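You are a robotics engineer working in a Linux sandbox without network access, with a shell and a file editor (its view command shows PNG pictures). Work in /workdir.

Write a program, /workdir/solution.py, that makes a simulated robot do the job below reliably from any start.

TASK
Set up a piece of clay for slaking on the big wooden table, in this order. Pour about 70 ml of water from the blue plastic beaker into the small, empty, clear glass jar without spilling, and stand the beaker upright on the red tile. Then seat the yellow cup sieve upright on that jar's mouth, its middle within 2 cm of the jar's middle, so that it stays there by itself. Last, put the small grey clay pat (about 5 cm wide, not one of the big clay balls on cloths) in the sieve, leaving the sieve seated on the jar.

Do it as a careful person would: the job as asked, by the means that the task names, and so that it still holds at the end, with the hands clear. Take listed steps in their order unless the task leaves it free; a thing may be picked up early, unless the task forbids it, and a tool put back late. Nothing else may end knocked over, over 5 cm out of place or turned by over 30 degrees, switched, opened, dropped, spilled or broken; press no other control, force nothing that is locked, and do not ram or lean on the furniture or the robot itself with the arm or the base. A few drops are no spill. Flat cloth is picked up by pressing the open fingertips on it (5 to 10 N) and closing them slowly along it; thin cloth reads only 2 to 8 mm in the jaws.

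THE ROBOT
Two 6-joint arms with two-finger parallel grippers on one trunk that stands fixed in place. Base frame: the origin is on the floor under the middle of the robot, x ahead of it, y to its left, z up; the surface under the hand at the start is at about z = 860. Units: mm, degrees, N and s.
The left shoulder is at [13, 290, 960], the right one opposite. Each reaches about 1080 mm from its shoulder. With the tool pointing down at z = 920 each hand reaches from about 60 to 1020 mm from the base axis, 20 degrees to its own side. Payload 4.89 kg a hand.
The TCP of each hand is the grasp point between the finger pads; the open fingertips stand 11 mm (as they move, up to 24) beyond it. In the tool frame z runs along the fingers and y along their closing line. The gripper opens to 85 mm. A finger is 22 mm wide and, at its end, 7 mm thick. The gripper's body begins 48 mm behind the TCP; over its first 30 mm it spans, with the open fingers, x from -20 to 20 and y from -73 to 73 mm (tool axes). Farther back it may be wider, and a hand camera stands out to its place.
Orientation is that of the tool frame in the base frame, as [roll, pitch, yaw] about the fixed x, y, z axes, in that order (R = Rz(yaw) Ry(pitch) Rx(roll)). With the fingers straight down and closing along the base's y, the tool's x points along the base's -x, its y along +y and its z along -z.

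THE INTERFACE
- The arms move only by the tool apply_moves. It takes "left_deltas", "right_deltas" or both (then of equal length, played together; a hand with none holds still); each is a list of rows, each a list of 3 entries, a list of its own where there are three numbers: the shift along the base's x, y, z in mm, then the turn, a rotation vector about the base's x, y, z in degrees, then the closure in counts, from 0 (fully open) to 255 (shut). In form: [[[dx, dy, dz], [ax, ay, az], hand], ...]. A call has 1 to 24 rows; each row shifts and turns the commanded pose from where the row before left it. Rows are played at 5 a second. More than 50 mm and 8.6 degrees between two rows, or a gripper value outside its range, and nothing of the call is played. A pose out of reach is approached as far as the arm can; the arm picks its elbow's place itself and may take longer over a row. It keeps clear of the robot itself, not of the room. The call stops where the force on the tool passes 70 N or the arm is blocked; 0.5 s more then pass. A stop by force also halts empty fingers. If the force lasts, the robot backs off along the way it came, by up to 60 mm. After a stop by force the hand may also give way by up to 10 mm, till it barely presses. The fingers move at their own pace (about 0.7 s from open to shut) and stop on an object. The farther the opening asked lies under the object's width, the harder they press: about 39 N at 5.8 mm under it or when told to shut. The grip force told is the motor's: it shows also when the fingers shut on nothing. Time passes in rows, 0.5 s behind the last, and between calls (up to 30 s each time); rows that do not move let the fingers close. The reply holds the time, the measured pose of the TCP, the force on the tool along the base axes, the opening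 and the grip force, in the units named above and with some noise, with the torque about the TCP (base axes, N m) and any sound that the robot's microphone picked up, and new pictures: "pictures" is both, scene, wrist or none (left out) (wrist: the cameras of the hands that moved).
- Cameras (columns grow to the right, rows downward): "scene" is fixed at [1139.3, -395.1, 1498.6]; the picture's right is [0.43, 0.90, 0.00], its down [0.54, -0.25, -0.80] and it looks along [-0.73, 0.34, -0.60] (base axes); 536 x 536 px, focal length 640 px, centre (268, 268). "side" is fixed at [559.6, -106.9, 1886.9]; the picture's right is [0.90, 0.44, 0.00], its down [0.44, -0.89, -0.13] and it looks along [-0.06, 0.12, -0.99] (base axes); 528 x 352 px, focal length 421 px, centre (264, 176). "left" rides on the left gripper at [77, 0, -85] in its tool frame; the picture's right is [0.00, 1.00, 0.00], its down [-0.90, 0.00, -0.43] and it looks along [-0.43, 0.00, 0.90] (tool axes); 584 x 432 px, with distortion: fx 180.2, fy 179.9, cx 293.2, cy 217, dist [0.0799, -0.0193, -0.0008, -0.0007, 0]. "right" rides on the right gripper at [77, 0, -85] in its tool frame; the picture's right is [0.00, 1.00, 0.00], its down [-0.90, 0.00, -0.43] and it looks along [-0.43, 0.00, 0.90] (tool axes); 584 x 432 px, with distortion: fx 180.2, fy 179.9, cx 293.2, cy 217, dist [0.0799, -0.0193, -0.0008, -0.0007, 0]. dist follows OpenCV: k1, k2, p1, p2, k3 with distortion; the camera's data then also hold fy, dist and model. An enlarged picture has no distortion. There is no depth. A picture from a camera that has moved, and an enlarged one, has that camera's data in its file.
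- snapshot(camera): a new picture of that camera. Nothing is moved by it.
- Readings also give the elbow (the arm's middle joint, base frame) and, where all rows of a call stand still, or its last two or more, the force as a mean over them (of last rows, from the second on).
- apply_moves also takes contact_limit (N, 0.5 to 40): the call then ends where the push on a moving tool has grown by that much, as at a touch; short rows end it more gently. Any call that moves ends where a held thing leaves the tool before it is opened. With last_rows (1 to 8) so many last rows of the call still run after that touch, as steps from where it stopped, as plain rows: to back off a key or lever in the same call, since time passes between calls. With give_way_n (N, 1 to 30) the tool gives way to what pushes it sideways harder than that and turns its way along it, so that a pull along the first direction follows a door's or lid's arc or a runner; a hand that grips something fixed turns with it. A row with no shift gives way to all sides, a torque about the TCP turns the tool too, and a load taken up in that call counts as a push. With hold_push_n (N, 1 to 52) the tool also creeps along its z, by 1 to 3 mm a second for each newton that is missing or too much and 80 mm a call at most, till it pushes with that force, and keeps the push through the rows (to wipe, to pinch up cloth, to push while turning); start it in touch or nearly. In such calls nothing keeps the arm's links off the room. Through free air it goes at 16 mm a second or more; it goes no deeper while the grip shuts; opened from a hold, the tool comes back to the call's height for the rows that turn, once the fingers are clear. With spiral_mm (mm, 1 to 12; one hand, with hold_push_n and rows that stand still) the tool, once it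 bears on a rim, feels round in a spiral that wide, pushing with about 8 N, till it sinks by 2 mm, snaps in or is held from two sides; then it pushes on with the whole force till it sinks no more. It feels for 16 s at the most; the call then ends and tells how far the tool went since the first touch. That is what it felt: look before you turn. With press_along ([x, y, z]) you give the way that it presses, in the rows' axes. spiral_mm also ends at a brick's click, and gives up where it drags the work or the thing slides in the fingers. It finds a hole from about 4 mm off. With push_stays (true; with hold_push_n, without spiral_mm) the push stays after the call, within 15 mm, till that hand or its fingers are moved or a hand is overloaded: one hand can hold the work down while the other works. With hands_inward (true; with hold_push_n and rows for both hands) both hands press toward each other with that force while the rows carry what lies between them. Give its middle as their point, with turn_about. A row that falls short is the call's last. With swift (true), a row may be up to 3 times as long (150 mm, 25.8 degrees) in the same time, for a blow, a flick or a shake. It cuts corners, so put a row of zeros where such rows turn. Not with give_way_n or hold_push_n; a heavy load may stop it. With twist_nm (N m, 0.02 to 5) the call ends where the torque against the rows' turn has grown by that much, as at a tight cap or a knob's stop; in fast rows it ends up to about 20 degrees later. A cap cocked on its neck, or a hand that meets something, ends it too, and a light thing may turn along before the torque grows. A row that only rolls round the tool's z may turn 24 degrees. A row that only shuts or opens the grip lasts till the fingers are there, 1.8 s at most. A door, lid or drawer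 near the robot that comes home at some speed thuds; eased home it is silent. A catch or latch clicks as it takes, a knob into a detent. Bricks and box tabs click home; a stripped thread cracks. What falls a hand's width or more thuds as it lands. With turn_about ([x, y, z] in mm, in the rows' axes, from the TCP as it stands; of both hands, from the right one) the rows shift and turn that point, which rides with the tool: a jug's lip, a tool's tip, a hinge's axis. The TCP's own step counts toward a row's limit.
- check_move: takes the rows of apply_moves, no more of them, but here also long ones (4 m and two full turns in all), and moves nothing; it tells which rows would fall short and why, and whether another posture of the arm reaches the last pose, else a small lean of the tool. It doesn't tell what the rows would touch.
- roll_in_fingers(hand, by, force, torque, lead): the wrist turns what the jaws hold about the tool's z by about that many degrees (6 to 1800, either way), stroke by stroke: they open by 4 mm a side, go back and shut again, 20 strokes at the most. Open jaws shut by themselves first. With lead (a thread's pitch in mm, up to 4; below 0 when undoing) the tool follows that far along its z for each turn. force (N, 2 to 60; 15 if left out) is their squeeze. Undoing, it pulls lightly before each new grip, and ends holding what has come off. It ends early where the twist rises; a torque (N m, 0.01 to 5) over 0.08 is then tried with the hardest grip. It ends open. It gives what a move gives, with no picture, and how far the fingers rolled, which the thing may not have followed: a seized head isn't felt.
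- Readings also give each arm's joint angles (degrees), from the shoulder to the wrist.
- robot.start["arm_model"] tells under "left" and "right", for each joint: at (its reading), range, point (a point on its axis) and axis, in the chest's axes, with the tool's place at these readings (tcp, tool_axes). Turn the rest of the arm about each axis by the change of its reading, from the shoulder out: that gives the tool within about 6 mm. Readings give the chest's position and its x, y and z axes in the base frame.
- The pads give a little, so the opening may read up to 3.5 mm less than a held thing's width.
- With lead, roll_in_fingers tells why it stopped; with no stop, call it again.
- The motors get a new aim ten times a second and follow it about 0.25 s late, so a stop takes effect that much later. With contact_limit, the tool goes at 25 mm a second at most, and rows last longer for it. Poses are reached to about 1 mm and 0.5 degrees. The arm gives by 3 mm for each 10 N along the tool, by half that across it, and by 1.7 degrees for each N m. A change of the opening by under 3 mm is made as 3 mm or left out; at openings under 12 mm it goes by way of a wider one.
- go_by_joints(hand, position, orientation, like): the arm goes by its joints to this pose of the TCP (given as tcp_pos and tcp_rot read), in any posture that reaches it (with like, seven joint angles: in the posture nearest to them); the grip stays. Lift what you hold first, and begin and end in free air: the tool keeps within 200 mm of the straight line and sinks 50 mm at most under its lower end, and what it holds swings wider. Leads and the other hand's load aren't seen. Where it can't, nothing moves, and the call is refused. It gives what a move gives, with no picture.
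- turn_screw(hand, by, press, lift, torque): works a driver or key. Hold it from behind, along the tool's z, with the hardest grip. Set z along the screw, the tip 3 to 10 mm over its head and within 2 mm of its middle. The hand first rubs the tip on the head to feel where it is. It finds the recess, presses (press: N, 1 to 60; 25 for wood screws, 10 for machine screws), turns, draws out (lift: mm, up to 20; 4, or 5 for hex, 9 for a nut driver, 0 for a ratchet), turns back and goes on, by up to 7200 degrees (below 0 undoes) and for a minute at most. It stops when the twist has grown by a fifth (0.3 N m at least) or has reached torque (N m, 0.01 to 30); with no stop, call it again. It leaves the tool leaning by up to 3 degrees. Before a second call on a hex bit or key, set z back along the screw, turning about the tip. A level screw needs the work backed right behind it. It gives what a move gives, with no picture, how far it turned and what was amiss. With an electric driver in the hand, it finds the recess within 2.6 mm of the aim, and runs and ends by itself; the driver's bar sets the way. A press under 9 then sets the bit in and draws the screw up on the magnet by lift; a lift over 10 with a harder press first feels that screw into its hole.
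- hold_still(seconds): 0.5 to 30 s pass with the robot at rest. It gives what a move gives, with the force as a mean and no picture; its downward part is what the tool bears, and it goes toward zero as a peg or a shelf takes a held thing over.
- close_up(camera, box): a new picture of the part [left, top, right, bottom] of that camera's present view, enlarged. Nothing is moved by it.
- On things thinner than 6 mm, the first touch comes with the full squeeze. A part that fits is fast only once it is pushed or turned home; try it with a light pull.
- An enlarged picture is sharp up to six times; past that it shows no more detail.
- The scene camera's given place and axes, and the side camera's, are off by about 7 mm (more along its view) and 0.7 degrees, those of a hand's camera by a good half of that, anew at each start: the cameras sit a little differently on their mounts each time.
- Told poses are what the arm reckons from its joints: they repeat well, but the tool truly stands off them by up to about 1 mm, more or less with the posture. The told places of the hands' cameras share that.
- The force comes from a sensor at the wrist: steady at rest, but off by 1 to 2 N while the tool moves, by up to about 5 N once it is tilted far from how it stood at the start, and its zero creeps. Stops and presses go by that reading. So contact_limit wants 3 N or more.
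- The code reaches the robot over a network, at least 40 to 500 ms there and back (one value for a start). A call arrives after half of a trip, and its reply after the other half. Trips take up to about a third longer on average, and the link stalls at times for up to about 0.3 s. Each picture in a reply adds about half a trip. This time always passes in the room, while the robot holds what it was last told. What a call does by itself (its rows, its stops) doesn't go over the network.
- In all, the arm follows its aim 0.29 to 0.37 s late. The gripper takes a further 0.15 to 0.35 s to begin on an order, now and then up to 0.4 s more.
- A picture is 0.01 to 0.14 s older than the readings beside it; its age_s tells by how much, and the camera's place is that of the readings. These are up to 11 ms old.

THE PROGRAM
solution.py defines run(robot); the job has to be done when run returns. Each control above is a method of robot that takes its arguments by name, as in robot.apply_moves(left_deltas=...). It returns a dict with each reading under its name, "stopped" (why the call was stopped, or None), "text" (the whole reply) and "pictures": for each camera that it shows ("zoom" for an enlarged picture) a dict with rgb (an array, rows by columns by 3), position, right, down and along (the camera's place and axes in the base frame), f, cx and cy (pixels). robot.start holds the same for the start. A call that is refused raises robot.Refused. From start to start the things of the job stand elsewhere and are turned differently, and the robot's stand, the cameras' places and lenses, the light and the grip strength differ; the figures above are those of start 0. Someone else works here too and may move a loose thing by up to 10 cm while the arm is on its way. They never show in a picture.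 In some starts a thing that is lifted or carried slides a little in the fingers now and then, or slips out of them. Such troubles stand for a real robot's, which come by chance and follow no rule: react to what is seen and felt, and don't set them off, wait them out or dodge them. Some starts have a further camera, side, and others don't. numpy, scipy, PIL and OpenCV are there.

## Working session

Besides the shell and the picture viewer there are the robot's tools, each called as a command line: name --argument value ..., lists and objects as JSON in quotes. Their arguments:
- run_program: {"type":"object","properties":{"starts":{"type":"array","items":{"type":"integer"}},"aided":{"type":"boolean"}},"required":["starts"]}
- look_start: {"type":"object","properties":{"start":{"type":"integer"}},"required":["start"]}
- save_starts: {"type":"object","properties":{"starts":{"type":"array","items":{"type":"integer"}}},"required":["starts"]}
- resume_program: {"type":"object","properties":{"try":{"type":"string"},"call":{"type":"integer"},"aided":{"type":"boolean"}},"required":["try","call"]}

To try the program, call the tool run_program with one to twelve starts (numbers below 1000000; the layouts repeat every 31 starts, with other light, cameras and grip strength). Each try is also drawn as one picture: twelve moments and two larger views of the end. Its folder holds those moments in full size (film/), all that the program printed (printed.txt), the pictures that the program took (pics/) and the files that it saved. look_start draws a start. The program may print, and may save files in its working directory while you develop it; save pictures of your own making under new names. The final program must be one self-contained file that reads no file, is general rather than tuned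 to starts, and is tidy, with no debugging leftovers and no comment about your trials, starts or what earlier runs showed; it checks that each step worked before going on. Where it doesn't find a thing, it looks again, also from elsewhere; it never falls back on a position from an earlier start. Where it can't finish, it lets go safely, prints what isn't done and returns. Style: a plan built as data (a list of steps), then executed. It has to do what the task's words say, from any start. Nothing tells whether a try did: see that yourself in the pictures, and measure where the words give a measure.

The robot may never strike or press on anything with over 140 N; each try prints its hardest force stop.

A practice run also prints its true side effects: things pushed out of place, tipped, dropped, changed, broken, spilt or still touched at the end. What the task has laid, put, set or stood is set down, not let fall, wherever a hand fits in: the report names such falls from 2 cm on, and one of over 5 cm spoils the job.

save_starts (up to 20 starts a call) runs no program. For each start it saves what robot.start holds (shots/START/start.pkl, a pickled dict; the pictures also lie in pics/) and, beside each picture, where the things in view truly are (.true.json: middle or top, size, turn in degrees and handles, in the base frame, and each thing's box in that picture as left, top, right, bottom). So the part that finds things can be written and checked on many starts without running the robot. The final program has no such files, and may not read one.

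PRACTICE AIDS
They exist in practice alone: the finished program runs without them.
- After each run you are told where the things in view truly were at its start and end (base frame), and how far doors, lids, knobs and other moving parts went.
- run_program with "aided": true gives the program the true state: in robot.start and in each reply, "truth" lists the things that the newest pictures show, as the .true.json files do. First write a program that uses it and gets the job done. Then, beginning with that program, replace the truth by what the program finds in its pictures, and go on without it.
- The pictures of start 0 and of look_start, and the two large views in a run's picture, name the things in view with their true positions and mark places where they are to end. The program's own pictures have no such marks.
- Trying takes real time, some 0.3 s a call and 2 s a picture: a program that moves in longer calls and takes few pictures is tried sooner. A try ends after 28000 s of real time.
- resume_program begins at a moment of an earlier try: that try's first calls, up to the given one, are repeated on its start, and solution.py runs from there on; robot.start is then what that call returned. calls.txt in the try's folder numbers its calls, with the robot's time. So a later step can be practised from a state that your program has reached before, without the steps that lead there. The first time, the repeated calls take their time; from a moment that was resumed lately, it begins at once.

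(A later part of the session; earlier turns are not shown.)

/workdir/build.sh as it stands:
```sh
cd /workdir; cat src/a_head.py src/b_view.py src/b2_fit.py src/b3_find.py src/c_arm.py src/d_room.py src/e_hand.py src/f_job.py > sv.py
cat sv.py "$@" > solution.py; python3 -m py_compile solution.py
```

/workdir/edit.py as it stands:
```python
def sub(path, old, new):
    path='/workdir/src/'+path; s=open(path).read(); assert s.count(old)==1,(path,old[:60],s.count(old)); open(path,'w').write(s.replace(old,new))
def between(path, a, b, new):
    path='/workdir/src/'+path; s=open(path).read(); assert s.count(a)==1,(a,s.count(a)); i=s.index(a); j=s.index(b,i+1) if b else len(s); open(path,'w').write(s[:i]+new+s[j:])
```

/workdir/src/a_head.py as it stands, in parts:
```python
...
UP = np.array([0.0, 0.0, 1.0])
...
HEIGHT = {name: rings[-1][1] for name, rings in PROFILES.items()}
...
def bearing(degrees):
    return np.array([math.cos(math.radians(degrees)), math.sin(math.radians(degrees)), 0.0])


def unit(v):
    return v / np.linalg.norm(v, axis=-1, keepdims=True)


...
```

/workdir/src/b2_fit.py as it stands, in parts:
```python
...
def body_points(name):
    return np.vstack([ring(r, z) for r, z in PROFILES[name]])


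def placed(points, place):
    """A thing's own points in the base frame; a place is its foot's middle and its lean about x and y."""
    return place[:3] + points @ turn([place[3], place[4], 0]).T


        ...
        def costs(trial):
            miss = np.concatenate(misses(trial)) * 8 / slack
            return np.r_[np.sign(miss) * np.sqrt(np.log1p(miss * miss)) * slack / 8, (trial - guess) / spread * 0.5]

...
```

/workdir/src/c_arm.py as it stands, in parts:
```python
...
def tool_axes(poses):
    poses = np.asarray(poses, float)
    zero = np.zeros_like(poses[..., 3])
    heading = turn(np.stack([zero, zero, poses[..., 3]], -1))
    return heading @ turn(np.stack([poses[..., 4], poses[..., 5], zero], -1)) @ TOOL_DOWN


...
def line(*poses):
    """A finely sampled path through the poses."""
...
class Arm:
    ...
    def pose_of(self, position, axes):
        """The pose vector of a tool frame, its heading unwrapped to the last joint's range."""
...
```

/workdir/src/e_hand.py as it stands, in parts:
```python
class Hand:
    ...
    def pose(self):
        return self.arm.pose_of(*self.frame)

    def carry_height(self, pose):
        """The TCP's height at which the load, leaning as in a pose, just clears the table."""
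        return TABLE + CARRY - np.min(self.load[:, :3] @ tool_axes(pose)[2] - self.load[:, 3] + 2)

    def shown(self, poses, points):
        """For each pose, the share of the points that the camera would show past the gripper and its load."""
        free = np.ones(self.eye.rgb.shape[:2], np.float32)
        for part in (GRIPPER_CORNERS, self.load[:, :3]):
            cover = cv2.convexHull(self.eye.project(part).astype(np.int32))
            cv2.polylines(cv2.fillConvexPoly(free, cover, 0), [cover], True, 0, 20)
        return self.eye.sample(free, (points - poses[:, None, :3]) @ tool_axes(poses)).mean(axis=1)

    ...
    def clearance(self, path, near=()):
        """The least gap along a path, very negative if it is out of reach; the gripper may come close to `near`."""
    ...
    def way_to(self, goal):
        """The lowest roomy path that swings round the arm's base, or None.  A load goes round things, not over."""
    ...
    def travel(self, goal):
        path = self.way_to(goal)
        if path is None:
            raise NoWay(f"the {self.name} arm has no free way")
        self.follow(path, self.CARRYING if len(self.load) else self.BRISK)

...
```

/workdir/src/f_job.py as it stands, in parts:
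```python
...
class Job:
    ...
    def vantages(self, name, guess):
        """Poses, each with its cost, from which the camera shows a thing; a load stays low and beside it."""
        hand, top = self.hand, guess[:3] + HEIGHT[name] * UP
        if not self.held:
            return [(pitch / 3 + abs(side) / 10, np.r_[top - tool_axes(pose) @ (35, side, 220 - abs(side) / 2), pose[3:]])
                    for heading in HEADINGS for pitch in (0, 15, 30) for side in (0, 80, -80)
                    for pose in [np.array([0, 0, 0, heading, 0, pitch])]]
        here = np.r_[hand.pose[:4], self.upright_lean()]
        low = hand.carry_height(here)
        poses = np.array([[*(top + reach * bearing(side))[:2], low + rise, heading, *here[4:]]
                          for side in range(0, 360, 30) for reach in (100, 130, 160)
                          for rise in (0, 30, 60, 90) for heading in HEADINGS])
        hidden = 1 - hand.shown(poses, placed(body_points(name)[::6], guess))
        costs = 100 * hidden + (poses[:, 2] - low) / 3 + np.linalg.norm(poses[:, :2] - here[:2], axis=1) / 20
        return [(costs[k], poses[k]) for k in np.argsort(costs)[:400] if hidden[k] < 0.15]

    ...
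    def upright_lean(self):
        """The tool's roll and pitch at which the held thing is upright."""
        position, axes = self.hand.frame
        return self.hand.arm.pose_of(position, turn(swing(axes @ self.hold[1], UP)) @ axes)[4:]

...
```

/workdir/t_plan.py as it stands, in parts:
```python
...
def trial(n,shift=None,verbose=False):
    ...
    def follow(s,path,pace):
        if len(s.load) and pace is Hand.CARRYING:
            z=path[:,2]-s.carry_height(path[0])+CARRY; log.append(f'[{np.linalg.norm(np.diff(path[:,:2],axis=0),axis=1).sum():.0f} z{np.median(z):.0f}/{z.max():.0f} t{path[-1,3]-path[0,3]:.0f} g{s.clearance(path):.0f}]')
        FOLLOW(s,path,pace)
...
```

```bash
cd /workdir && python3 - <<'EOF'
from edit import *
f='f_job.py'
sub(f,'for reach in (100, 130, 160)','for reach in range(100, 250, 30)')
sub(f,'''        return [(costs[k], poses[k]) for k in np.argsort(costs)[:400] if hidden[k] < 0.15]''','''        return [(costs[k], poses[k]) for k in np.argsort(costs)[:500] if hidden[k] < 0.25]''')
EOF
sh build.sh src/x_dev.py; (python3 t_plan.py $(seq 0 15) > v/p1.txt & python3 t_plan.py $(seq 16 30) > v/p2.txt; wait); cat v/p1.txt v/p2.txt | cut -c1-330
```

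```text
0  14s rows 535 [17 z22/22 t-30 g54] [212 z22/22 t10 g29] j0.7 j0.6 [256 z22/22 t35 g36] [220 z31/31 t0 g30] t0.0 [389 z22/22 t0 g28] [119 z80/80 t0 g30] j0.4 [56 z47/82 t0 g32] [98 z126/126 t0 g30] s0.5 !Done, with about 70 ml in the jar.!
1  14s rows 568 [199 z22/22 t-15 g53] [264 z22/22 t30 g33] j0.7 j0.6 [408 z22/22 t-0 g34] [217 z31/31 t-0 g30] t0.0 [191 z22/22 t150 g30] [147 z80/80 t-0 g30] j0.4 [175 z102/112 t0 g28] [101 z126/126 t0 g30] s0.5 !Done, with about 70 ml in the jar.!
2  14s rows 526 [25 z22/22 t-30 g89] [212 z22/22 t10 g31] j0.7 j0.6 [192 z22/22 t5 g36] [220 z31/31 t-0 g30] t0.0 [310 z22/22 t-30 g41] [119 z80/80 t-0 g30] j0.4 [240 z102/112 t-30 g28] [99 z126/126 t45 g30] s0.5 !Done, with about 70 ml in the jar.!
3  15s rows 561 [120 z22/22 t-15 g87] [264 z22/22 t30 g33] j0.7 j0.6 [398 z22/22 t0 g32] [215 z31/31 t30 g29] t0.0 [250 z22/22 t-60 g32] [147 z80/80 t0 g30] j0.4 [105 z102/112 t90 g28] [101 z126/126 t0 g30] s0.5 !Done, with about 70 ml in the jar.!
4  14s rows 554 [12 z22/22 t-15 g66] [186 z22/22 t-5 g29] j0.7 j0.6 [365 z22/22 t5 g36] [237 z31/31 t-0 g30] t0.0 [350 z22/22 t180 g40] [119 z80/80 t-0 g30] j0.4 [211 z102/112 t0 g28] [102 z126/126 t-30 g30] s0.5 !Done, with about 70 ml in the jar.!
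5  14s rows 573 [22 z22/22 t-0 g89] [166 z22/22 t0 g35] j0.7 j0.6 [441 z22/22 t0 g31] [218 z31/31 t0 g27] t0.0 [192 z22/22 t150 g58] [147 z80/80 t0 g30] j0.4 [155 z47/82 t-30 g32] [98 z126/126 t0 g30] s0.5 !Done, with about 70 ml in the jar.!
6  16s rows 575 [122 z22/22 t120 g87] [151 z22/22 t20 g36] j0.7 j0.6 [372 z22/22 t-95 g36] [220 z31/31 t0 g28] t0.0 [228 z22/22 t-150 g41] [119 z80/80 t-0 g30] j0.4 [299 z47/82 t-15 g33] [98 z126/126 t-0 g30] s0.5 !Done, with about 70 ml in the jar.!
7  15s rows 551 [9 z22/22 t-60 g58] [211 z22/22 t10 g33] j0.7 j0.6 [401 z22/22 t5 g32] [220 z31/31 t-0 g30] t0.0 [361 z22/22 t-60 g41] [119 z80/80 t0 g30] j0.4 [232 z102/112 t0 g28] [99 z126/126 t60 g30] s0.5 !Done, with about 70 ml in the jar.!
8  14s rows 576 [103 z22/22 t-60 g89] [211 z22/22 t10 g33] j0.7 j0.6 [426 z72/72 t5 g36] [241 z47/47 t-0 g30] t0.0 [230 z22/22 t150 g41] [119 z80/80 t-0 g30] j0.4 [286 z102/112 t30 g28] [101 z126/126 t0 g30] s0.5 !Done, with about 70 ml in the jar.!
9  14s rows 528 [66 z22/22 t-60 g58] [211 z22/22 t10 g33] j0.7 j0.6 [213 z22/22 t5 g32] [219 z31/31 t-0 g30] t0.0 [330 z22/22 t-60 g41] [119 z80/80 t-0 g30] j0.4 [136 z102/112 t15 g28] [99 z126/126 t60 g30] s0.5 !Done, with about 70 ml in the jar.!
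10  14s rows 570 [248 z22/22 t-60 g33] [211 z22/22 t10 g33] j0.7 j0.6 [243 z22/22 t5 g32] [219 z31/31 t0 g30] t0.0 [437 z47/47 t-30 g41] [119 z80/80 t0 g30] j0.4 [127 z102/112 t105 g28] [101 z126/126 t0 g30] s0.5 !Done, with about 70 ml in the jar.!
11  13s rows 640 [7 z22/22 t-60 g58] [191 z22/22 t0 g36] j0.7 j0.6 [336 z22/22 t15 g28] [219 z31/31 t15 g30] t0.0 [251 z22/22 t-60 g58] [147 z80/80 t-0 g30] j0.4 !put the pat in the sieve: the right arm has no room for the move! [36 z72/112 t45 g26] [130 z126/126 t-0 g30] s0.6 !Done, with about 70 ml in the jar.!
12  14s rows 551 [105 z22/22 t0 g55] [191 z22/22 t0 g36] j0.7 j0.6 [349 z22/22 t15 g34] [221 z31/31 t-0 g30] t0.0 [290 z22/22 t-60 g41] [119 z80/80 t0 g30] j0.4 [282 z72/112 t-15 g37] [130 z126/126 t-0 g30] s0.5 !Done, with about 70 ml in the jar.!
13  14s rows 592 [267 z22/22 t-60 g89] [191 z22/22 t-0 g36] j0.7 j0.6 [450 z22/22 t-0 g32] [215 z31/31 t-0 g26] t0.0 [192 z22/22 t150 g58] [147 z80/80 t0 g30] j0.4 [41 z47/82 t-45 g33] [98 z126/126 t0 g30] s0.5 !Done, with about 70 ml in the jar.!
14  15s rows 594 [327 z22/22 t-30 g36] [212 z72/72 t10 g36] j0.7 j0.6 [399 z72/72 t80 g33] [235 z31/31 t-45 g30] t0.0 [230 z22/22 t150 g41] [119 z80/80 t0 g30] j0.4 [80 z47/82 t-30 g32] [98 z126/126 t0 g30] s0.5 !Done, with about 70 ml in the jar.!
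15  12s rows 535 [76 z22/22 t-0 g44] [186 z22/22 t-5 g29] j0.7 j0.6 [329 z22/22 t5 g31] [220 z31/31 t0 g30] t0.0 [289 z22/22 t-60 g40] [119 z80/80 t-0 g30] j0.4 [168 z102/112 t15 g28] [99 z126/126 t60 g30] s0.5 !Done, with about 70 ml in the jar.!
16  15s rows 603 [286 z22/22 t-45 g56] [212 z22/22 t10 g30] j0.7 j0.6 [520 z22/22 t35 g38] [213 z31/31 t-0 g30] t0.0 [230 z22/22 t150 g41] [119 z80/80 t-0 g30] j0.4 [294 z102/112 t-60 g28] [101 z126/126 t-0 g30] s0.5 !Done, with about 70 ml in the jar.!
17  13s rows 552 [57 z22/22 t-0 g55] [191 z22/22 t15 g36] j0.7 j0.6 [355 z22/22 t15 g35] [216 z31/31 t45 g30] t0.0 [230 z22/22 t-90 g37] [147 z80/80 t0 g30] j0.4 [267 z102/112 t90 g28] [101 z126/126 t-0 g30] s0.5 !Done, with about 70 ml in the jar.!
18  15s rows 554 [61 z22/22 t-30 g51] [212 z22/22 t10 g31] j0.7 j0.6 [342 z22/22 t20 g36] [216 z31/31 t-0 g30] t0.0 [262 z47/47 t120 g37] [147 z80/80 t-0 g30] j0.4 [181 z102/112 t0 g28] [102 z126/126 t-30 g30] s0.5 !Done, with about 70 ml in the jar.!
19  14s rows 530 [25 z22/22 t-75 g62] [186 z22/22 t-5 g29] j0.7 j0.6 [102 z22/22 t5 g36] [220 z31/31 t-0 g30] t0.0 [269 z22/22 t-15 g58] [147 z80/80 t-0 g30] j0.4 [251 z72/112 t-15 g37] [130 z126/126 t-0 g30] s0.5 !Done, with about 70 ml in the jar.!
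20  14s rows 565 [266 z22/22 t0 g42] [191 z22/22 t0 g36] j0.7 j0.6 [493 z47/47 t0 g33] [215 z31/31 t0 g30] t0.0 [401 z72/72 t15 g42] [119 z80/80 t-0 g30] j0.4 [69 z102/112 t-15 g28] [101 z126/126 t0 g30] s0.5 !Done, with about 70 ml in the jar.!
21  16s rows 560 [51 z22/22 t-105 g89] [212 z22/22 t10 g30] j0.7 j0.6 [295 z22/22 t35 g38] [219 z31/31 t15 g30] t0.0 [251 z22/22 t-60 g58] [147 z80/80 t0 g30] j0.4 [289 z47/82 t-15 g33] [98 z126/126 t-0 g30] s0.5 !Done, with about 70 ml in the jar.!
22  16s rows 576 [416 z22/22 t0 g34] [191 z22/22 t15 g36] j0.7 j0.6 [139 z22/22 t0 g38] [214 z31/31 t0 g30] t0.0 [518 z102/102 t-0 g39] [125 z80/80 t-0 g30] j0.4 [55 z102/112 t90 g28] [101 z126/126 t0 g30] s0.5 !Done, with about 70 ml in the jar.!
23  16s rows 559 [392 z47/47 t-60 g46] [262 z47/47 t25 g32] j0.7 j0.6 [116 z72/72 t5 g34] [219 z31/31 t0 g30] t0.0 [342 z22/22 t-30 g41] [119 z80/80 t-0 g30] j0.4 [118 z102/112 t15 g28] [101 z126/126 t15 g30] s0.5 !Done, with about 70 ml in the jar.!
24  16s rows 545 [149 z22/22 t0 g55] [191 z22/22 t0 g36] j0.7 j0.6 [273 z22/22 t15 g35] [220 z31/31 t0 g30] t0.0 [390 z72/72 t0 g41] [119 z80/80 t0 g30] j0.4 [55 z102/112 t15 g28] [101 z126/126 t15 g30] s0.5 !Done, with about 70 ml in the jar.!
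25  15s rows 531 [14 z22/22 t0 g75] [166 z22/22 t0 g35] j0.7 j0.6 [367 z22/22 t-0 g34] [217 z31/31 t15 g30] t0.0 [324 z22/22 t-30 g41] [119 z80/80 t0 g30] j0.4 [94 z102/112 t-15 g28] [99 z126/126 t45 g30] s0.5 !Done, with about 70 ml in the jar.!
26  15s rows 565 [170 z22/22 t-30 g89] [191 z22/22 t0 g35] j0.7 j0.6 [348 z22/22 t15 g34] [218 z31/31 t15 g30] t0.0 [191 z22/22 t150 g58] [147 z80/80 t0 g30] j0.4 [71 z102/112 t15 g28] [101 z126/126 t0 g30] s0.5 !Done, with about 70 ml in the jar.!
27  15s rows 541 [47 z22/22 t0 g86] [146 z22/22 t-25 g38] j0.7 j0.6 [369 z22/22 t-5 g31] [220 z47/47 t-0 g27] t0.0 [289 z22/22 t-60 g41] [119 z80/80 t-0 g30] j0.4 [278 z102/112 t15 g28] [99 z126/126 t60 g30] s0.5 !Done, with about 70 ml in the jar.!
28  14s rows 569 [168 z22/22 t-90 g44] [279 z22/22 t40 g28] j0.7 j0.6 [288 z22/22 t5 g33] [220 z31/31 t0 g30] t0.0 [326 z22/22 t-30 g35] [119 z80/80 t-0 g30] j0.4 [50 z112/112 t105 g36] [101 z126/126 t0 g30] s0.5 !Done, with about 70 ml in the jar.!
29  14s rows 569 [39 z22/22 t-45 g73] [186 z22/22 t-5 g30] j0.7 j0.6 [438 z72/72 t5 g36] [216 z31/31 t0 g30] t0.0 [290 z22/22 t-60 g40] [119 z80/80 t0 g30] j0.4 [304 z47/82 t-15 g30] [98 z126/126 t0 g30] s0.5 !Done, with about 70 ml in the jar.!
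30  14s rows 566 [349 z22/22 t-60 g31] [211 z22/22 t10 g33] j0.7 j0.6 [136 z22/22 t5 g35] [216 z31/31 t0 g30] t0.0 [432 z72/72 t0 g38] [119 z80/80 t0 g30] j0.4 [57 z112/112 t-90 g36] [99 z126/126 t60 g30] s0.5 !Done, with about 70 ml in the jar.!
```

```bash
cd /workdir && python3 - <<'EOF'
from edit import *
f='e_hand.py'
between(f,'    def way_to(self, goal):','    def travel(','''    def way_to(self, goal):
        """The lowest roomy path that swings round the arm's base, or None.  A load goes round things, not over."""
        start, loaded = self.pose, len(self.load) > 0
        level = line(start, goal)
        ends = level[[0, -1], :2] - self.arm.base[:2]
        span = np.linspace(*np.linalg.norm(ends, axis=1), len(level))
        angle = np.linspace(*np.arctan2(ends[:, 1], ends[:, 0]), len(level))
        arc = self.arm.base[:2] + span[:, None] * np.c_[np.cos(angle), np.sin(angle)]
        bow = np.outer(1 - np.linspace(-1, 1, len(level)) ** 2, unit((ends[1] - ends[0])[::-1] * [1, -1] + 1e-9))
        heights = np.full(len(level), self.carry_height(start)) if loaded else level[:, 2].copy()
        rises = sorted({0, 25, 50, 80, 115, 150, max(goal[2] - heights.min(), 0)})
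        detours = sorted(range(-210, 211, 35), key=abs) if loaded else [0]
        at_start = self.clearance(start[None])
        roomy = min(24 if loaded else 33, at_start - 5, self.clearance(goal[None]) - 5)
        best, best_gap = None, min(5, at_start - 2) - 3
        for rise, detour in itertools.product(rises, detours):
            level[:, :3] = np.c_[arc + detour * bow, np.maximum(heights, heights.min() + rise)]
            path = line(start, *level, goal)
            gap = self.clearance(path)
            if gap > min(best_gap + 3, max(roomy, 5)):
                best, best_gap = path, gap
                if gap > roomy:
                    break
        return best

''')
f='f_job.py'
between(f,'    def vantages(self','        for attempt in range(3):','''    def vantages(self, name, guess):
        """Options for looking at a thing from above it or, so that a load stays low, from beside it."""
        hand, top = self.hand, guess[:3] + HEIGHT[name] * UP
        if not self.held:
            return [(pitch / 3 + abs(side) / 10, hand.arm.pose_of(top - axes @ aim, axes)[None], heading)
                    for heading in HEADINGS for pitch in (0, 15, 30) for side in (0, 80, -80)
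                    for axes, aim in [(tool_axes([0, 0, 0, heading, 0, pitch]), (35, side, 220 - abs(side) / 2))]]
        here = np.r_[hand.pose[:4], self.upright_lean()]
        low = hand.carry_height(here)
        poses = np.array([[*(top + reach * bearing(side))[:2], low + rise, heading, *here[4:]]
                          for side in range(0, 360, 30) for reach in range(100, 250, 30)
                          for rise in (0, 30, 60, 90) for heading in HEADINGS])
        hidden = 1 - hand.shown(poses, placed(body_points(name)[::6], guess))
        costs = 100 * hidden + (poses[:, 2] - low) / 3 + np.linalg.norm(poses[:, :2] - here[:2], axis=1) / 20
        return [(costs[k], line(pose, np.r_[pose[:2], low, pose[3:]]), pose[3])
                for k in np.argsort(costs)[:500] if hidden[k] < 0.25 for pose in [hand.arm.pose(poses[k, :3], *poses[k, 3:])]]

    def inspect(self, name, guess):
        """Look for a thing near a guess from close by, from up to three sides."""
        options = self.vantages(name, guess)
''')
EOF
sh build.sh src/x_dev.py; sed -i "s/g{s.clearance(path):.0f}\]')/g{s.clearance(path):.0f}]' if np.median(z)>35 and np.linalg.norm(np.diff(path[:,:2],axis=0),axis=1).sum()>150 else '.')/" t_plan.py; (python3 t_plan.py $(seq 0 15) > v/p1.txt & python3 t_plan.py $(seq 16 30) > v/p2.txt; wait); cat v/p1.txt v/p2.txt | sed 's/!Done, with about 70 ml in the jar.!//' | cut -c1-230
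```

```text
0  17s rows 535 . . j0.7 j0.6 . . t0.0 . . j0.4 . . s0.5 
1  16s rows 562 . . j0.7 j0.6 . . t0.0 . . j0.4 . [160 z126/126 t-0 g30] s0.5 
2  18s rows 523 . . j0.7 j0.6 . . t0.0 . . j0.4 . [160 z126/126 t15 g30] s0.5 
3  18s rows 558 . . j0.7 j0.6 . . t0.0 . . j0.4 . [160 z126/126 t-0 g30] s0.5 
4  18s rows 582 . . j0.7 j0.6 . . t0.0 . . j0.4 . [160 z126/126 t0 g30] s0.5 
5  19s rows 570 . . j0.7 j0.6 . . t0.0 . . j0.4 . . s0.5 
6  18s rows 577 . . j0.7 j0.6 . . t0.0 . . j0.4 . . s0.5 
7  17s rows 540 . . j0.7 j0.6 . . t0.0 . . j0.4 . [158 z126/126 t60 g30] s0.5 
8  17s rows 568 . . j0.7 j0.6 . [255 z47/47 t-0 g27] t0.0 . . j0.4 . [160 z126/126 t0 g30] s0.5 
9  17s rows 524 . . j0.7 j0.6 . . t0.0 . . j0.4 . [158 z126/126 t60 g30] s0.5 
10  17s rows 555 . . j0.7 j0.6 . . t0.0 [316 z47/47 t-30 g27] . j0.4 . [160 z126/126 t-0 g30] s0.5 
11  16s rows 642 . . j0.7 j0.6 . . t0.0 . . j0.4 !put the pat in the sieve: the right arm has no room for the move! . [189 z126/126 t0 g30] s0.6 
12  18s rows 556 . . j0.7 j0.6 . . t0.0 . . j0.4 . . s0.5 
13  17s rows 583 . . j0.7 j0.6 . . t0.0 . . j0.4 . . s0.5 
14  16s rows 584 . [212 z47/47 t10 g27] j0.7 j0.6 . . t0.0 . . j0.4 . . s0.5 
15  14s rows 532 . . j0.7 j0.6 . . t0.0 . . j0.4 . [158 z126/126 t60 g30] s0.5 
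16  16s rows 607 . . j0.7 j0.6 . . t0.0 . . j0.4 . [160 z126/126 t0 g30] s0.5 
17  16s rows 551 . . j0.7 j0.6 . . t0.0 . . j0.4 . [160 z126/126 t0 g30] s0.5 
18  18s rows 578 . . j0.7 j0.6 . . t0.0 . . j0.4 . [160 z126/126 t0 g30] s0.5 
19  17s rows 557 . . j0.7 j0.6 . . t0.0 . . j0.4 . . s0.5 
20  19s rows 562 . . j0.7 j0.6 . . t0.0 . . j0.4 . [160 z126/126 t-0 g30] s0.5 
21  17s rows 561 . . j0.7 j0.6 . . t0.0 . . j0.4 . . s0.5 
22  18s rows 565 . . j0.7 j0.6 . . t0.0 [509 z47/47 t-0 g26] . j0.4 . [160 z126/126 t-0 g30] s0.5 
23  18s rows 566 . . j0.7 j0.6 . . t0.0 . . j0.4 . [160 z126/126 t0 g30] s0.5 
24  17s rows 555 . . j0.7 j0.6 . . t0.0 [390 z47/47 t-0 g27] . j0.4 . [160 z126/126 t-0 g30] s0.5 
25  17s rows 528 . . j0.7 j0.6 . . t0.0 . . j0.4 . [160 z126/126 t15 g30] s0.5 
26  19s rows 598 . . j0.7 j0.6 . . t0.0 . . j0.4 . [160 z126/126 t0 g30] s0.5 
27  17s rows 538 . . j0.7 j0.6 . . t0.0 . . j0.4 . [159 z126/126 t30 g30] s0.5 
28  16s rows 562 . . j0.7 j0.6 . . t0.0 . . j0.4 . [160 z126/126 t0 g30] s0.5 
29  16s rows 591 . . j0.7 j0.6 . . t0.0 . . j0.4 . . s0.5 
30  15s rows 558 . . j0.7 j0.6 . . t0.0 [442 z47/47 t-0 g26] . j0.4 . [159 z126/126 t30 g30] s0.5 
```

run_program --starts '[4,6,3,5]' --aided true

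```text
start 4: the program ran to its end; ended at 300 s after 214 calls; force stops 0; side effects: none; picture: runs/012_start4/film.png
truly, at the start (base frame, mm): empty casting beaker middle [604.0, -108.0, 910.0], turned 4.0 degrees; slip jar middle [806.0, -115.0, 889.0], turned 180.0 degrees; glazed tile middle [335.0, 131.0, 864.0], turned -164.0 degrees; cup sieve middle [450.0, 100.0, 883.0], turned 180.0 degrees; clay pat middle [545.0, -1.0, 874.0], turned 64.0 degrees; clay ball middle [561.0, -514.0, 958.0]; window side turntable plate middle [578.0, -494.0, 911.0], turned to 0.0 degrees (shut 0.0, open 360.0); calico cloth middle [569.0, -510.0, 921.0], its own corners [[753.0, -459.0, 911.0], [518.0, -331.0, 915.0], [406.0, -552.0, 882.0], [622.0, -666.0, 876.0]], 100% lying open; window side turntable middle [578.0, -494.0, 879.0], turned 180.0 degrees; paint palette middle [370.0, 500.0, 867.0], turned -156.0 degrees
truly, at the end (base frame, mm): empty casting beaker middle [335.0, 134.0, 919.0], turned -30.0 degrees; slip jar middle [805.0, -115.0, 889.0], turned 180.0 degrees; glazed tile middle [335.0, 131.0, 864.0], turned -164.0 degrees; cup sieve middle [810.0, -116.0, 941.0], turned -52.0 degrees; clay pat middle [811.0, -118.0, 936.0], turned -59.0 degrees; bisque bowl middle [350.0, 650.0, 891.0], turned 160.0 degrees; paint palette middle [370.0, 500.0, 867.0], turned -156.0 degrees; paint brush middle [370.0, 760.0, 864.0], turned -171.0 degrees; underglaze pen middle [370.0, 785.0, 864.0], turned 179.0 degrees
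truly, parts that move: window side turntable plate turns from 0 (shut) to 360 (open) degrees: 0 at the start, 0 to 0 on the way, 0 at the end
[91] Could not yet stand the beaker on the tile: the beaker has slid in the fingers
[214] Done, with about 66 ml in the jar.
[214] real 970 cpu 36

start 6: the program ran to its end; ended at 250 s after 177 calls; force stops 0; side effects: none; picture: runs/012_start6/film.png
truly, at the start (base frame, mm): empty casting beaker middle [586.0, 5.0, 910.0], turned 23.0 degrees; slip jar middle [806.0, -115.0, 889.0], turned 180.0 degrees; glazed tile middle [290.0, 158.0, 864.0], turned -80.0 degrees; cup sieve middle [450.0, 100.0, 883.0], turned 180.0 degrees; clay pat middle [713.0, 174.0, 874.0], turned 85.0 degrees
truly, at the end (base frame, mm): empty casting beaker middle [290.0, 159.0, 919.0], turned 68.0 degrees; slip jar middle [806.0, -115.0, 889.0], turned 180.0 degrees; glazed tile middle [290.0, 158.0, 864.0], turned -80.0 degrees; cup sieve middle [802.0, -113.0, 941.0], turned 38.0 degrees; clay pat middle [803.0, -115.0, 936.0], turned 89.0 degrees; bisque bowl middle [350.0, 650.0, 891.0], turned 160.0 degrees; paint palette middle [370.0, 500.0, 867.0], turned -156.0 degrees; paint brush middle [370.0, 760.0, 864.0], turned -171.0 degrees; underglaze pen middle [370.0, 785.0, 864.0], turned 179.0 degrees
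truly, parts that move: window side turntable plate turns from 0 (shut) to 360 (open) degrees: 0 at the start, 0 to 0 on the way, 0 at the end
[177] Done, with about 76 ml in the jar.
[177] real 779 cpu 31

start 3: the program ran to its end; ended at 252 s after 177 calls; force stops 0; side effects: none; picture: runs/012_start3/film.png
truly, at the start (base frame, mm): empty casting beaker middle [494.0, -132.0, 910.0], turned 85.0 degrees; slip jar middle [806.0, -65.0, 889.0], turned 180.0 degrees; glazed tile middle [231.0, 27.0, 864.0], turned -156.0 degrees; cup sieve middle [450.0, 150.0, 883.0], turned 180.0 degrees; clay pat middle [699.0, 107.0, 874.0], turned 13.0 degrees; clay ball middle [561.0, -464.0, 958.0]; window side turntable plate middle [578.0, -444.0, 911.0], turned to 0.0 degrees (shut 0.0, open 360.0); calico cloth middle [569.0, -460.0, 921.0], its own corners [[753.0, -409.0, 911.0], [518.0, -281.0, 915.0], [406.0, -502.0, 882.0], [622.0, -616.0, 876.0]], 100% lying open; window side turntable middle [578.0, -444.0, 879.0], turned 180.0 degrees
truly, at the end (base frame, mm): empty casting beaker middle [229.0, 26.0, 919.0], turned 60.0 degrees; slip jar middle [806.0, -65.0, 889.0], turned 180.0 degrees; glazed tile middle [231.0, 27.0, 864.0], turned -156.0 degrees; cup sieve middle [806.0, -65.0, 941.0], turned -141.0 degrees; clay pat middle [802.0, -67.0, 936.0], turned -20.0 degrees; bisque bowl middle [350.0, 700.0, 891.0], turned 160.0 degrees; paint palette middle [370.0, 550.0, 867.0], turned -156.0 degrees; paint brush middle [370.0, 810.0, 864.0], turned -171.0 degrees; underglaze pen middle [370.0, 835.0, 864.0], turned 179.0 degrees
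truly, parts that move: window side turntable plate turns from 0 (shut) to 360 (open) degrees: 0 at the start, 0 to 0 on the way, 0 at the end
[177] Done, with about 72 ml in the jar.
[177] real 768 cpu 32

start 5: the program ran to its end; ended at 421 s after 265 calls; force stops 0; side effects: none; picture: runs/012_start5/film.png
truly, at the start (base frame, mm): empty casting beaker middle [659.0, -215.0, 910.0], turned 30.0 degrees; slip jar middle [806.0, -115.0, 889.0], turned 180.0 degrees; glazed tile middle [257.0, 77.0, 864.0], turned -90.0 degrees; cup sieve middle [450.0, 100.0, 883.0], turned 180.0 degrees; clay pat middle [707.0, 117.0, 874.0], turned -53.0 degrees; paint palette middle [370.0, 500.0, 867.0], turned -156.0 degrees
truly, at the end (base frame, mm): empty casting beaker middle [257.0, 78.0, 919.0], turned -4.0 degrees; slip jar middle [806.0, -115.0, 889.0], turned 180.0 degrees; glazed tile middle [257.0, 77.0, 864.0], turned -90.0 degrees; cup sieve middle [803.0, -113.0, 941.0], turned -7.0 degrees; clay pat middle [795.0, -114.0, 936.0], turned -49.0 degrees; bisque bowl middle [350.0, 650.0, 891.0], turned 160.0 degrees; paint palette middle [370.0, 500.0, 867.0], turned -156.0 degrees; paint brush middle [370.0, 760.0, 864.0], turned -171.0 degrees; underglaze pen middle [370.0, 785.0, 864.0], turned 179.0 degrees
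truly, parts that move: window side turntable plate turns from 0 (shut) to 360 (open) degrees: 0 at the start, 0 to 0 on the way, 0 at the end
[115] Could not yet seat the sieve on the jar: the sieve has slid in the fingers
[180] Could not yet seat the sieve on the jar: the jar had gone from its place
[265] Done, with about 65 ml in the jar.
[265] real 1339 cpu 44
```

```bash
cd /workdir; for s in 4 6 3 5; do echo == $s; grep "GAUGE\|tip_out\|grip 0.0" runs/012_start$s/trace.txt | head -12 | cut -c1-170; done; sed -n '/take \[.sieve/,/had gone/p' runs/012_start5/trace.txt | cut -c1-170 | head -70
```

```text
== 4
   grip 0.0 -> 75.3 41.9 [ 0.4  1.9 -0.7]
   [52 t71] GAUGE [ 605.1 -107.7  882.6    0.    -0.4] share 0.93 water 113.7 moved-in-hand [ 0.2  0.6  0.7  0.1 -0.3] truth [ 604. -108.  882.    0.]
 > tip_out [43.7] [52 t71 real 182]
   [61 t87] GAUGE [767.7  -7.9 882.5   4.3   1.1] share 1.00 water 112.2 moved-in-hand [-1.8  5.4  0.6  4.4  1.4] truth [769. -11. 878.   4.]
   [68 t93] GAUGE [774.  -23.9 929.   46.6  16.9] share 0.98 water None moved-in-hand [ 0.1 -0.4  0.4  0.   0. ] truth [787. -59. 885.  50.]
   [78 t106] GAUGE [769.7 -13.2 881.4  -0.2  -0.1] share 1.00 water 42.6 moved-in-hand [ 0.2 -0.2 -0.4 -0.2 -0. ] truth [770. -12. 881.   0.]
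   [81 t108] GAUGE [769.6 -13.2 881.4  -0.2  -0.1] share 1.00 water 42.7 moved-in-hand [-0.1 -0.  -0.  -0.   0. ] truth [770. -12. 881.   0.]
   [91 t128] GAUGE [334.2 129.4 898.2   0.6   0.3] share 0.90 water 40.6 moved-in-hand [-0.1 -0.1  7.4  0.8  0.3] truth [334. 129. 897.   0.]
   [95 t131] GAUGE [334.2 129.4 898.3   0.6   0.3] share 0.94 water 39.7 moved-in-hand [0.  0.  0.1 0.  0. ] truth [334. 129. 897.   0.]
   grip 0.0 -> 74.7 42.4 [-0.3  2.1 -0.7]
   [117 t161] GAUGE [354.4 -11.8 881.4  -0.4  -0. ] share 1.00 water 41.4 moved-in-hand [-0.3 -0.3  0.8  0.1 -0.1] truth [354. -11. 880.   1.]
   [125 t171] GAUGE [335.5 139.  897.1   3.5   0.9] share 1.00 water 47.4 moved-in-hand [-1.1  5.3  5.5  3.7  1.1] truth [336. 136. 892.   4.]
== 6
   grip 0.0 -> 76.3 41.1 [0.2 2.  2.1]
   [52 t75] GAUGE [585.4   4.6 880.5  -0.2  -0.2] share 0.99 water 117.0 moved-in-hand [-0.5 -1.  -0.1 -0.2 -0.2] truth [586.   5. 881.   0.]
 > tip_out [47.0] [52 t75 real 189]
   [61 t88] GAUGE [766.4 -12.6 881.6  -0.5  -0.1] share 0.98 water 115.3 moved-in-hand [-1.2 -0.7 -0.6 -0.5  0.1] truth [767. -13. 882.   0.]
   [68 t94] GAUGE [771.7 -24.  928.7  46.2  16.9] share 0.99 water None moved-in-hand [-0.3 -0.   0.1  0.   0. ] truth [786. -60. 887.  49.]
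   [78 t108] GAUGE [767.8 -12.9 882.3  -0.3   0.1] share 0.98 water 43.2 moved-in-hand [ 0.1  0.2  0.2 -0.1  0.1] truth [769. -13. 883.   0.]
   [81 t109] GAUGE [767.9 -12.9 882.3  -0.2   0.1] share 0.99 water 42.7 moved-in-hand [ 0.1 -0.1 -0.   0.  -0. ] truth [769. -13. 883.   0.]
   [89 t123] GAUGE [288.5 158.7 891.4  -0.3  -0.3] share 1.00 water 40.5 moved-in-hand [-0.2 -0.6  0.7 -0.2 -0.5] truth [289. 159. 891.   0.]
   grip 0.0 -> 4.9 38.7 [0.6 1.3 0.5]
   grip 0.0 -> 52.1 40.0 [0.9 0.4 0.2]
== 3
   grip 0.0 -> 76.8 25.2 [ 0.5  0.6 -2.8]
   [52 t77] GAUGE [ 495.  -132.4  882.    -0.1   -0.3] share 1.00 water 107.0 moved-in-hand [ 0.5 -0.4 -0.3 -0.1 -0.3] truth [ 494. -132.  882.    0.]
 > tip_out [37.0] [52 t77 real 191]
   [61 t90] GAUGE [752.4  28.7 881.2  -0.2   0.1] share 1.00 water 105.0 moved-in-hand [-0.  -1.3 -0.2 -0.4  0.3] truth [752.  29. 881.   0.]
   [68 t96] GAUGE [759.7  18.2 927.8  43.7  25.3] share 1.00 water None moved-in-hand [ 1.  -0.6 -1.2  0.   0. ] truth [778. -16. 885.  50.]
   [78 t110] GAUGE [751.7  28.3 881.9  -1.    0.1] share 1.00 water 41.4 moved-in-hand [-0.9 -1.2 -0.1 -0.9  0.3] truth [752.  29. 881.   1.]
   [81 t112] GAUGE [751.6  28.2 881.9  -1.    0.2] share 1.00 water 39.3 moved-in-hand [-0.1 -0.1 -0.  -0.   0. ] truth [752.  29. 881.   1.]
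   [89 t126] GAUGE [234.4  26.1 894.3  -0.1  -4.3] share 0.99 water 35.2 moved-in-hand [ 5.1 -0.1  3.1  0.1 -4.2] truth [231.  26. 890.   4.]
   grip 0.0 -> 4.0 20.9 [0.  0.4 0.8]
   grip 0.0 -> 51.6 24.5 [ 0.  -1.2  1.2]
== 5
   grip 0.0 -> 77.2 19.6 [0.  0.1 0.7]
   [52 t85] GAUGE [ 658.6 -214.   880.2   -0.1   -0.4] share 1.00 water 101.4 moved-in-hand [ 0.1  0.5 -0.7 -0.1 -0.4] truth [ 659. -214.  881.    0.]
 > tip_out [31.4] [52 t85 real 205]
   [61 t99] GAUGE [ 823.8 -221.4  882.4    0.2    0.1] share 1.00 water 101.6 moved-in-hand [-0.3  0.3  0.3  0.1  0.1] truth [ 824. -222.  883.    1.]
   [68 t106] GAUGE [ 823.3 -211.5  929.9  -51.1   -9.1] share 0.97 water None moved-in-hand [ 0.1 -0.2 -0.3 -0.  -0. ] truth [ 817. -173.  888.   51.]
   [78 t122] GAUGE [ 823.5 -216.8  882.4    3.9    0.5] share 0.96 water 36.5 moved-in-hand [-0.5  4.5  0.2  3.6  0.5] truth [ 824. -221.  879.    4.]
   [81 t125] GAUGE [ 823.5 -216.8  882.4    3.9    0.6] share 0.93 water 35.3 moved-in-hand [-0.  0.  0.  0.  0.] truth [ 824. -221.  879.    4.]
   [90 t144] GAUGE [258.8  77.2 890.4   1.1  -0.8] share 0.86 water 36.7 moved-in-hand [ 1.1 -0.6 -1.2  0.9 -0.4] truth [259.  76. 890.   2.]
   grip 0.0 -> 5.2 17.7 [ 0.2 -0.1  1.3]
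   grip 0.0 -> 2.8 14.8 [ 0.4 -0.3  0.6]
   grip 0.0 -> 2.8 14.3 [-0.3  0.2  0.6]
   grip 0.0 -> 50.0 19.9 [ 0.1 -0.3  0.1]
 > take ['sieve'] [99 t161 real 497]
   choose right (120, (0, (0, -43, 41), 0, 13.2, 0)) gap 36 [507. 133. 998. 120.  13.   0.]
   grip 36.0 -> 36.5 0.1 [-0.5  0.3  1. ]
   [104 t169] sieve stand share 0.96 at [450.4 101.6 860.    0.   -0. ] guess-off [-0. -1.  0.] ERR [ 0.4  1.6 -0. ] tilt 0.0
   [108 t173] sieve stand share 0.83 at [450.6 101.7 860.    0.   -0. ] guess-off [-0. -0.  0.] ERR [ 0.6  1.7 -0. ] tilt 0.0
   feel left 0.3 force [ 0.3 -0.1  1.2] pose [487.9 123.5 900.9 120.   13.1  -0.2]
   grip 0.0 -> 5.2 17.7 [ 0.2 -0.1  1.3]
   [115 t183] sieve loose share 0.37 at [453.5 109.2 879.4   3.6  -3.7] guess-off [-3. -7.  2.] ERR [ 3.5 10.2 19.4] tilt 0.0
!!! Could not yet seat the sieve on the jar: the sieve has slid in the fingers
 > recover [] [115 t183 real 563]
   [119 t187] sieve loose share 0.39 at [454.4 110.  879.5   4.6  -4.6] guess-off [-3. -8.  2.] ERR [ 4.4 11.  19.5] tilt 0.0
 > set_down [] [119 t187 real 574]
   choose right (120, 0) gap 36 [488. 124. 923. 120.  13.  -0.]
   [119] carry 1 mm, median foot 22 max 22, turn -0, gap 57
   [122] stopped: stopped in row 4 (right hand): the force on the tool changed by as much as was asked; the  [488.0, 123.8, 922.2]
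   feel left 16.1 force [-0.8  0.   0.5] pose [488.  123.8 922.2 120.   13.    0.2]
   grip 28.8 -> 28.8 0.0 [-1.2  0.   0.5]
 > rests_on ['sieve', 'jar'] [124 t198 real 595]
 < rests_on False
 > take ['sieve'] [124 t198 real 595]
   choose right (120, (0, (0, 43, 41), 0, -13.2, 0)) gap 36 [394.  69. 998. 120. -13.  -0.]
   grip 36.0 -> 36.0 0.1 [0.7 0.1 0.4]
   [129 t204] sieve stand share 0.95 at [448.6  99.5 860.    0.    0. ] guess-off [2. 3. 0.] ERR [-1.4  0.5 -0. ] tilt 0.0
   [133 t208] sieve stand share 0.83 at [448.3  99.3 860.    0.    0. ] guess-off [0. 0. 0.] ERR [-1.7  0.3 -0. ] tilt 0.0
   feel left 0.6 force [ 0.  -0.6  0.6] pose [411.6  78.1 901.  120.  -13.   -0.1]
   grip 0.0 -> 2.8 14.8 [ 0.4 -0.3  0.6]
   [140 t218] sieve loose share 0.75 at [447.6  97.5 881.5   1.   -0.8] guess-off [1. 1. 1.] ERR [-0.4  0.5  0.5] tilt 2.0
 > find ['jar'] [140 t218 real 649]
   choose right 59.99999999999999 gap 60 [641. -20. 924.  60. -12.   1.]
   [140] carry 252 mm, median foot 22 max 22, turn -60, gap 49
   [144 t227] jar stand share 0.59 at [ 805.3 -114.6  860.     0.     0. ] guess-off [0. 0. 0.] ERR [-0.7  0.4 -0. ] tilt 0.0
   [145 t227] jar stand share 0.59 at [ 805.3 -114.6  860.     0.     0. ] guess-off [0. 0. 0.] ERR [-0.7  0.4 -0. ] tilt 0.0
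   choose right 119.99999999999999 gap 32 [ 641. -210.  924.  120.  -12.    1.]
   [145] carry 191 mm, median foot 22 max 22, turn 60, gap 32
   [149 t234] jar stand share 0.51 at [ 804.6 -114.9  860.    -0.     0. ] guess-off [1. 0. 0.] ERR [-1.4  0.1 -0. ] tilt 0.0
   [150 t234] jar stand share 0.53 at [ 804.6 -114.9  860.    -0.     0. ] guess-off [-1.  0.  0.] ERR [-1.4  0.1 -0. ] tilt 0.0
   choose right 180.0 gap 60 [ 806. -305.  924.  180.  -12.    1.]
   [150] carry 191 mm, median foot 22 max 22, turn 60, gap 32
   [154 t241] jar stand share 0.57 at [ 804.9 -114.5  860.    -0.     0. ] guess-off [ 1. -0.  0.] ERR [-1.1  0.5 -0. ] tilt 0.0
   [155 t241] jar stand share 0.57 at [ 804.9 -114.5  860.    -0.     0. ] guess-off [ 1. -0.  0.] ERR [-1.1  0.5 -0. ] tilt 0.0
 > set_down [] [155 t241 real 729]
   choose right (180, 0) gap 38 [ 806. -304.  924.  180.  -12.    1.]
   [155] carry 1 mm, median foot 22 max 22, turn 0, gap 59
   [158] stopped: stopped in row 9 (right hand): the force on the tool changed by as much as was asked; the  [806.3, -304.3, 909.9]
   feel left 2.6 force [0.1 0.1 0.3] pose [ 806.3 -304.3  909.9  180.2  -12.4    0.9]
   grip 28.8 -> 28.8 0.1 [-0.2 -0.3  0.3]
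 > sweep [] [160 t253 real 762]
   mount [ 2.62  0.5  -0.74 -0.15  0.19 -0.21] 1391
 > search ['jar'] [176 t281 real 877]
   choose right 90 gap 123 [ 804. -149. 1138.   90.    0.    0.]
   [180 t289] jar stand share 0.89 at [ 805.3 -114.5  860.     0.    -0. ] guess-off [-1.  1.  0.] ERR [-0.7  0.5 -0. ] tilt 0.0
!!! Could not yet seat the sieve on the jar: the jar had gone from its place
 > take ['sieve'] [181 t292 real 923]
   choose right (90, (0, (0, 43, 41), 0, -13.2, 0)) gap 36 [ 741. -264.  998.   90.  -13.    0.]
   grip 36.0 -> 36.0 0.1 [0.2 0.1 0.5]
   [186 t297] sieve stand share 0.99 at [ 806.5 -260.   860.     0.     0. ] guess-off [ 0. -4.  0.] ERR [-1.5  1.  -0. ] tilt 0.0
   [190 t302] sieve stand share 0.78 at [ 806. -260.  860.    0.    0.] guess-off [1. 0. 0.] ERR [-2.  1. -0.] tilt 0.0
   feel left 1.1 force [-0.3  0.2  0.6] pose [ 762.6 -259.7  900.    90.4  -12.9   -0.3]
   grip 0.0 -> 2.8 14.3 [-0.3  0.2  0.6]
   [197 t312] sieve loose share 0.77 at [ 805.  -261.1  882.2    0.3   -1.6] guess-off [2. 1. 1.] ERR [-0.  -0.1 -0.8] tilt 2.0
 > find ['jar'] [197 t312 real 1008]
   choose right 135.0 gap 45 [ 725. -253.  924.  135.  -12.    0.]
   [197] carry 40 mm, median foot 22 max 22, turn 45, gap 44
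   [201 t318] jar stand share 0.57 at [ 805.3 -115.2  860.    -0.     0. ] guess-off [-0.  1.  0.] ERR [-0.7 -0.2 -0. ] tilt 0.0
   [202 t318] jar stand share 0.57 at [ 805.3 -115.2  860.    -0.     0. ] guess-off [-0.  1.  0.] ERR [-0.7 -0.2 -0. ] tilt 0.0
   choose right 194.99999999999997 gap 45 [ 885. -253.  924.  195.  -12.    0.]
   [202] carry 178 mm, median foot 22 max 22, turn 60, gap 45
   [206 t325] jar stand share 0.63 at [ 805.4 -114.7  860.    -0.    -0. ] guess-off [-0.  0.  0.] ERR [-0.6  0.3 -0. ] tilt 0.0
   [207 t325] jar stand share 0.63 at [ 805.4 -114.6  860.    -0.    -0. ] guess-off [-0.  0.  0.] ERR [-0.6  0.4 -0. ] tilt 0.0
 > set_down ['jar'] [207 t325 real 1055]
```

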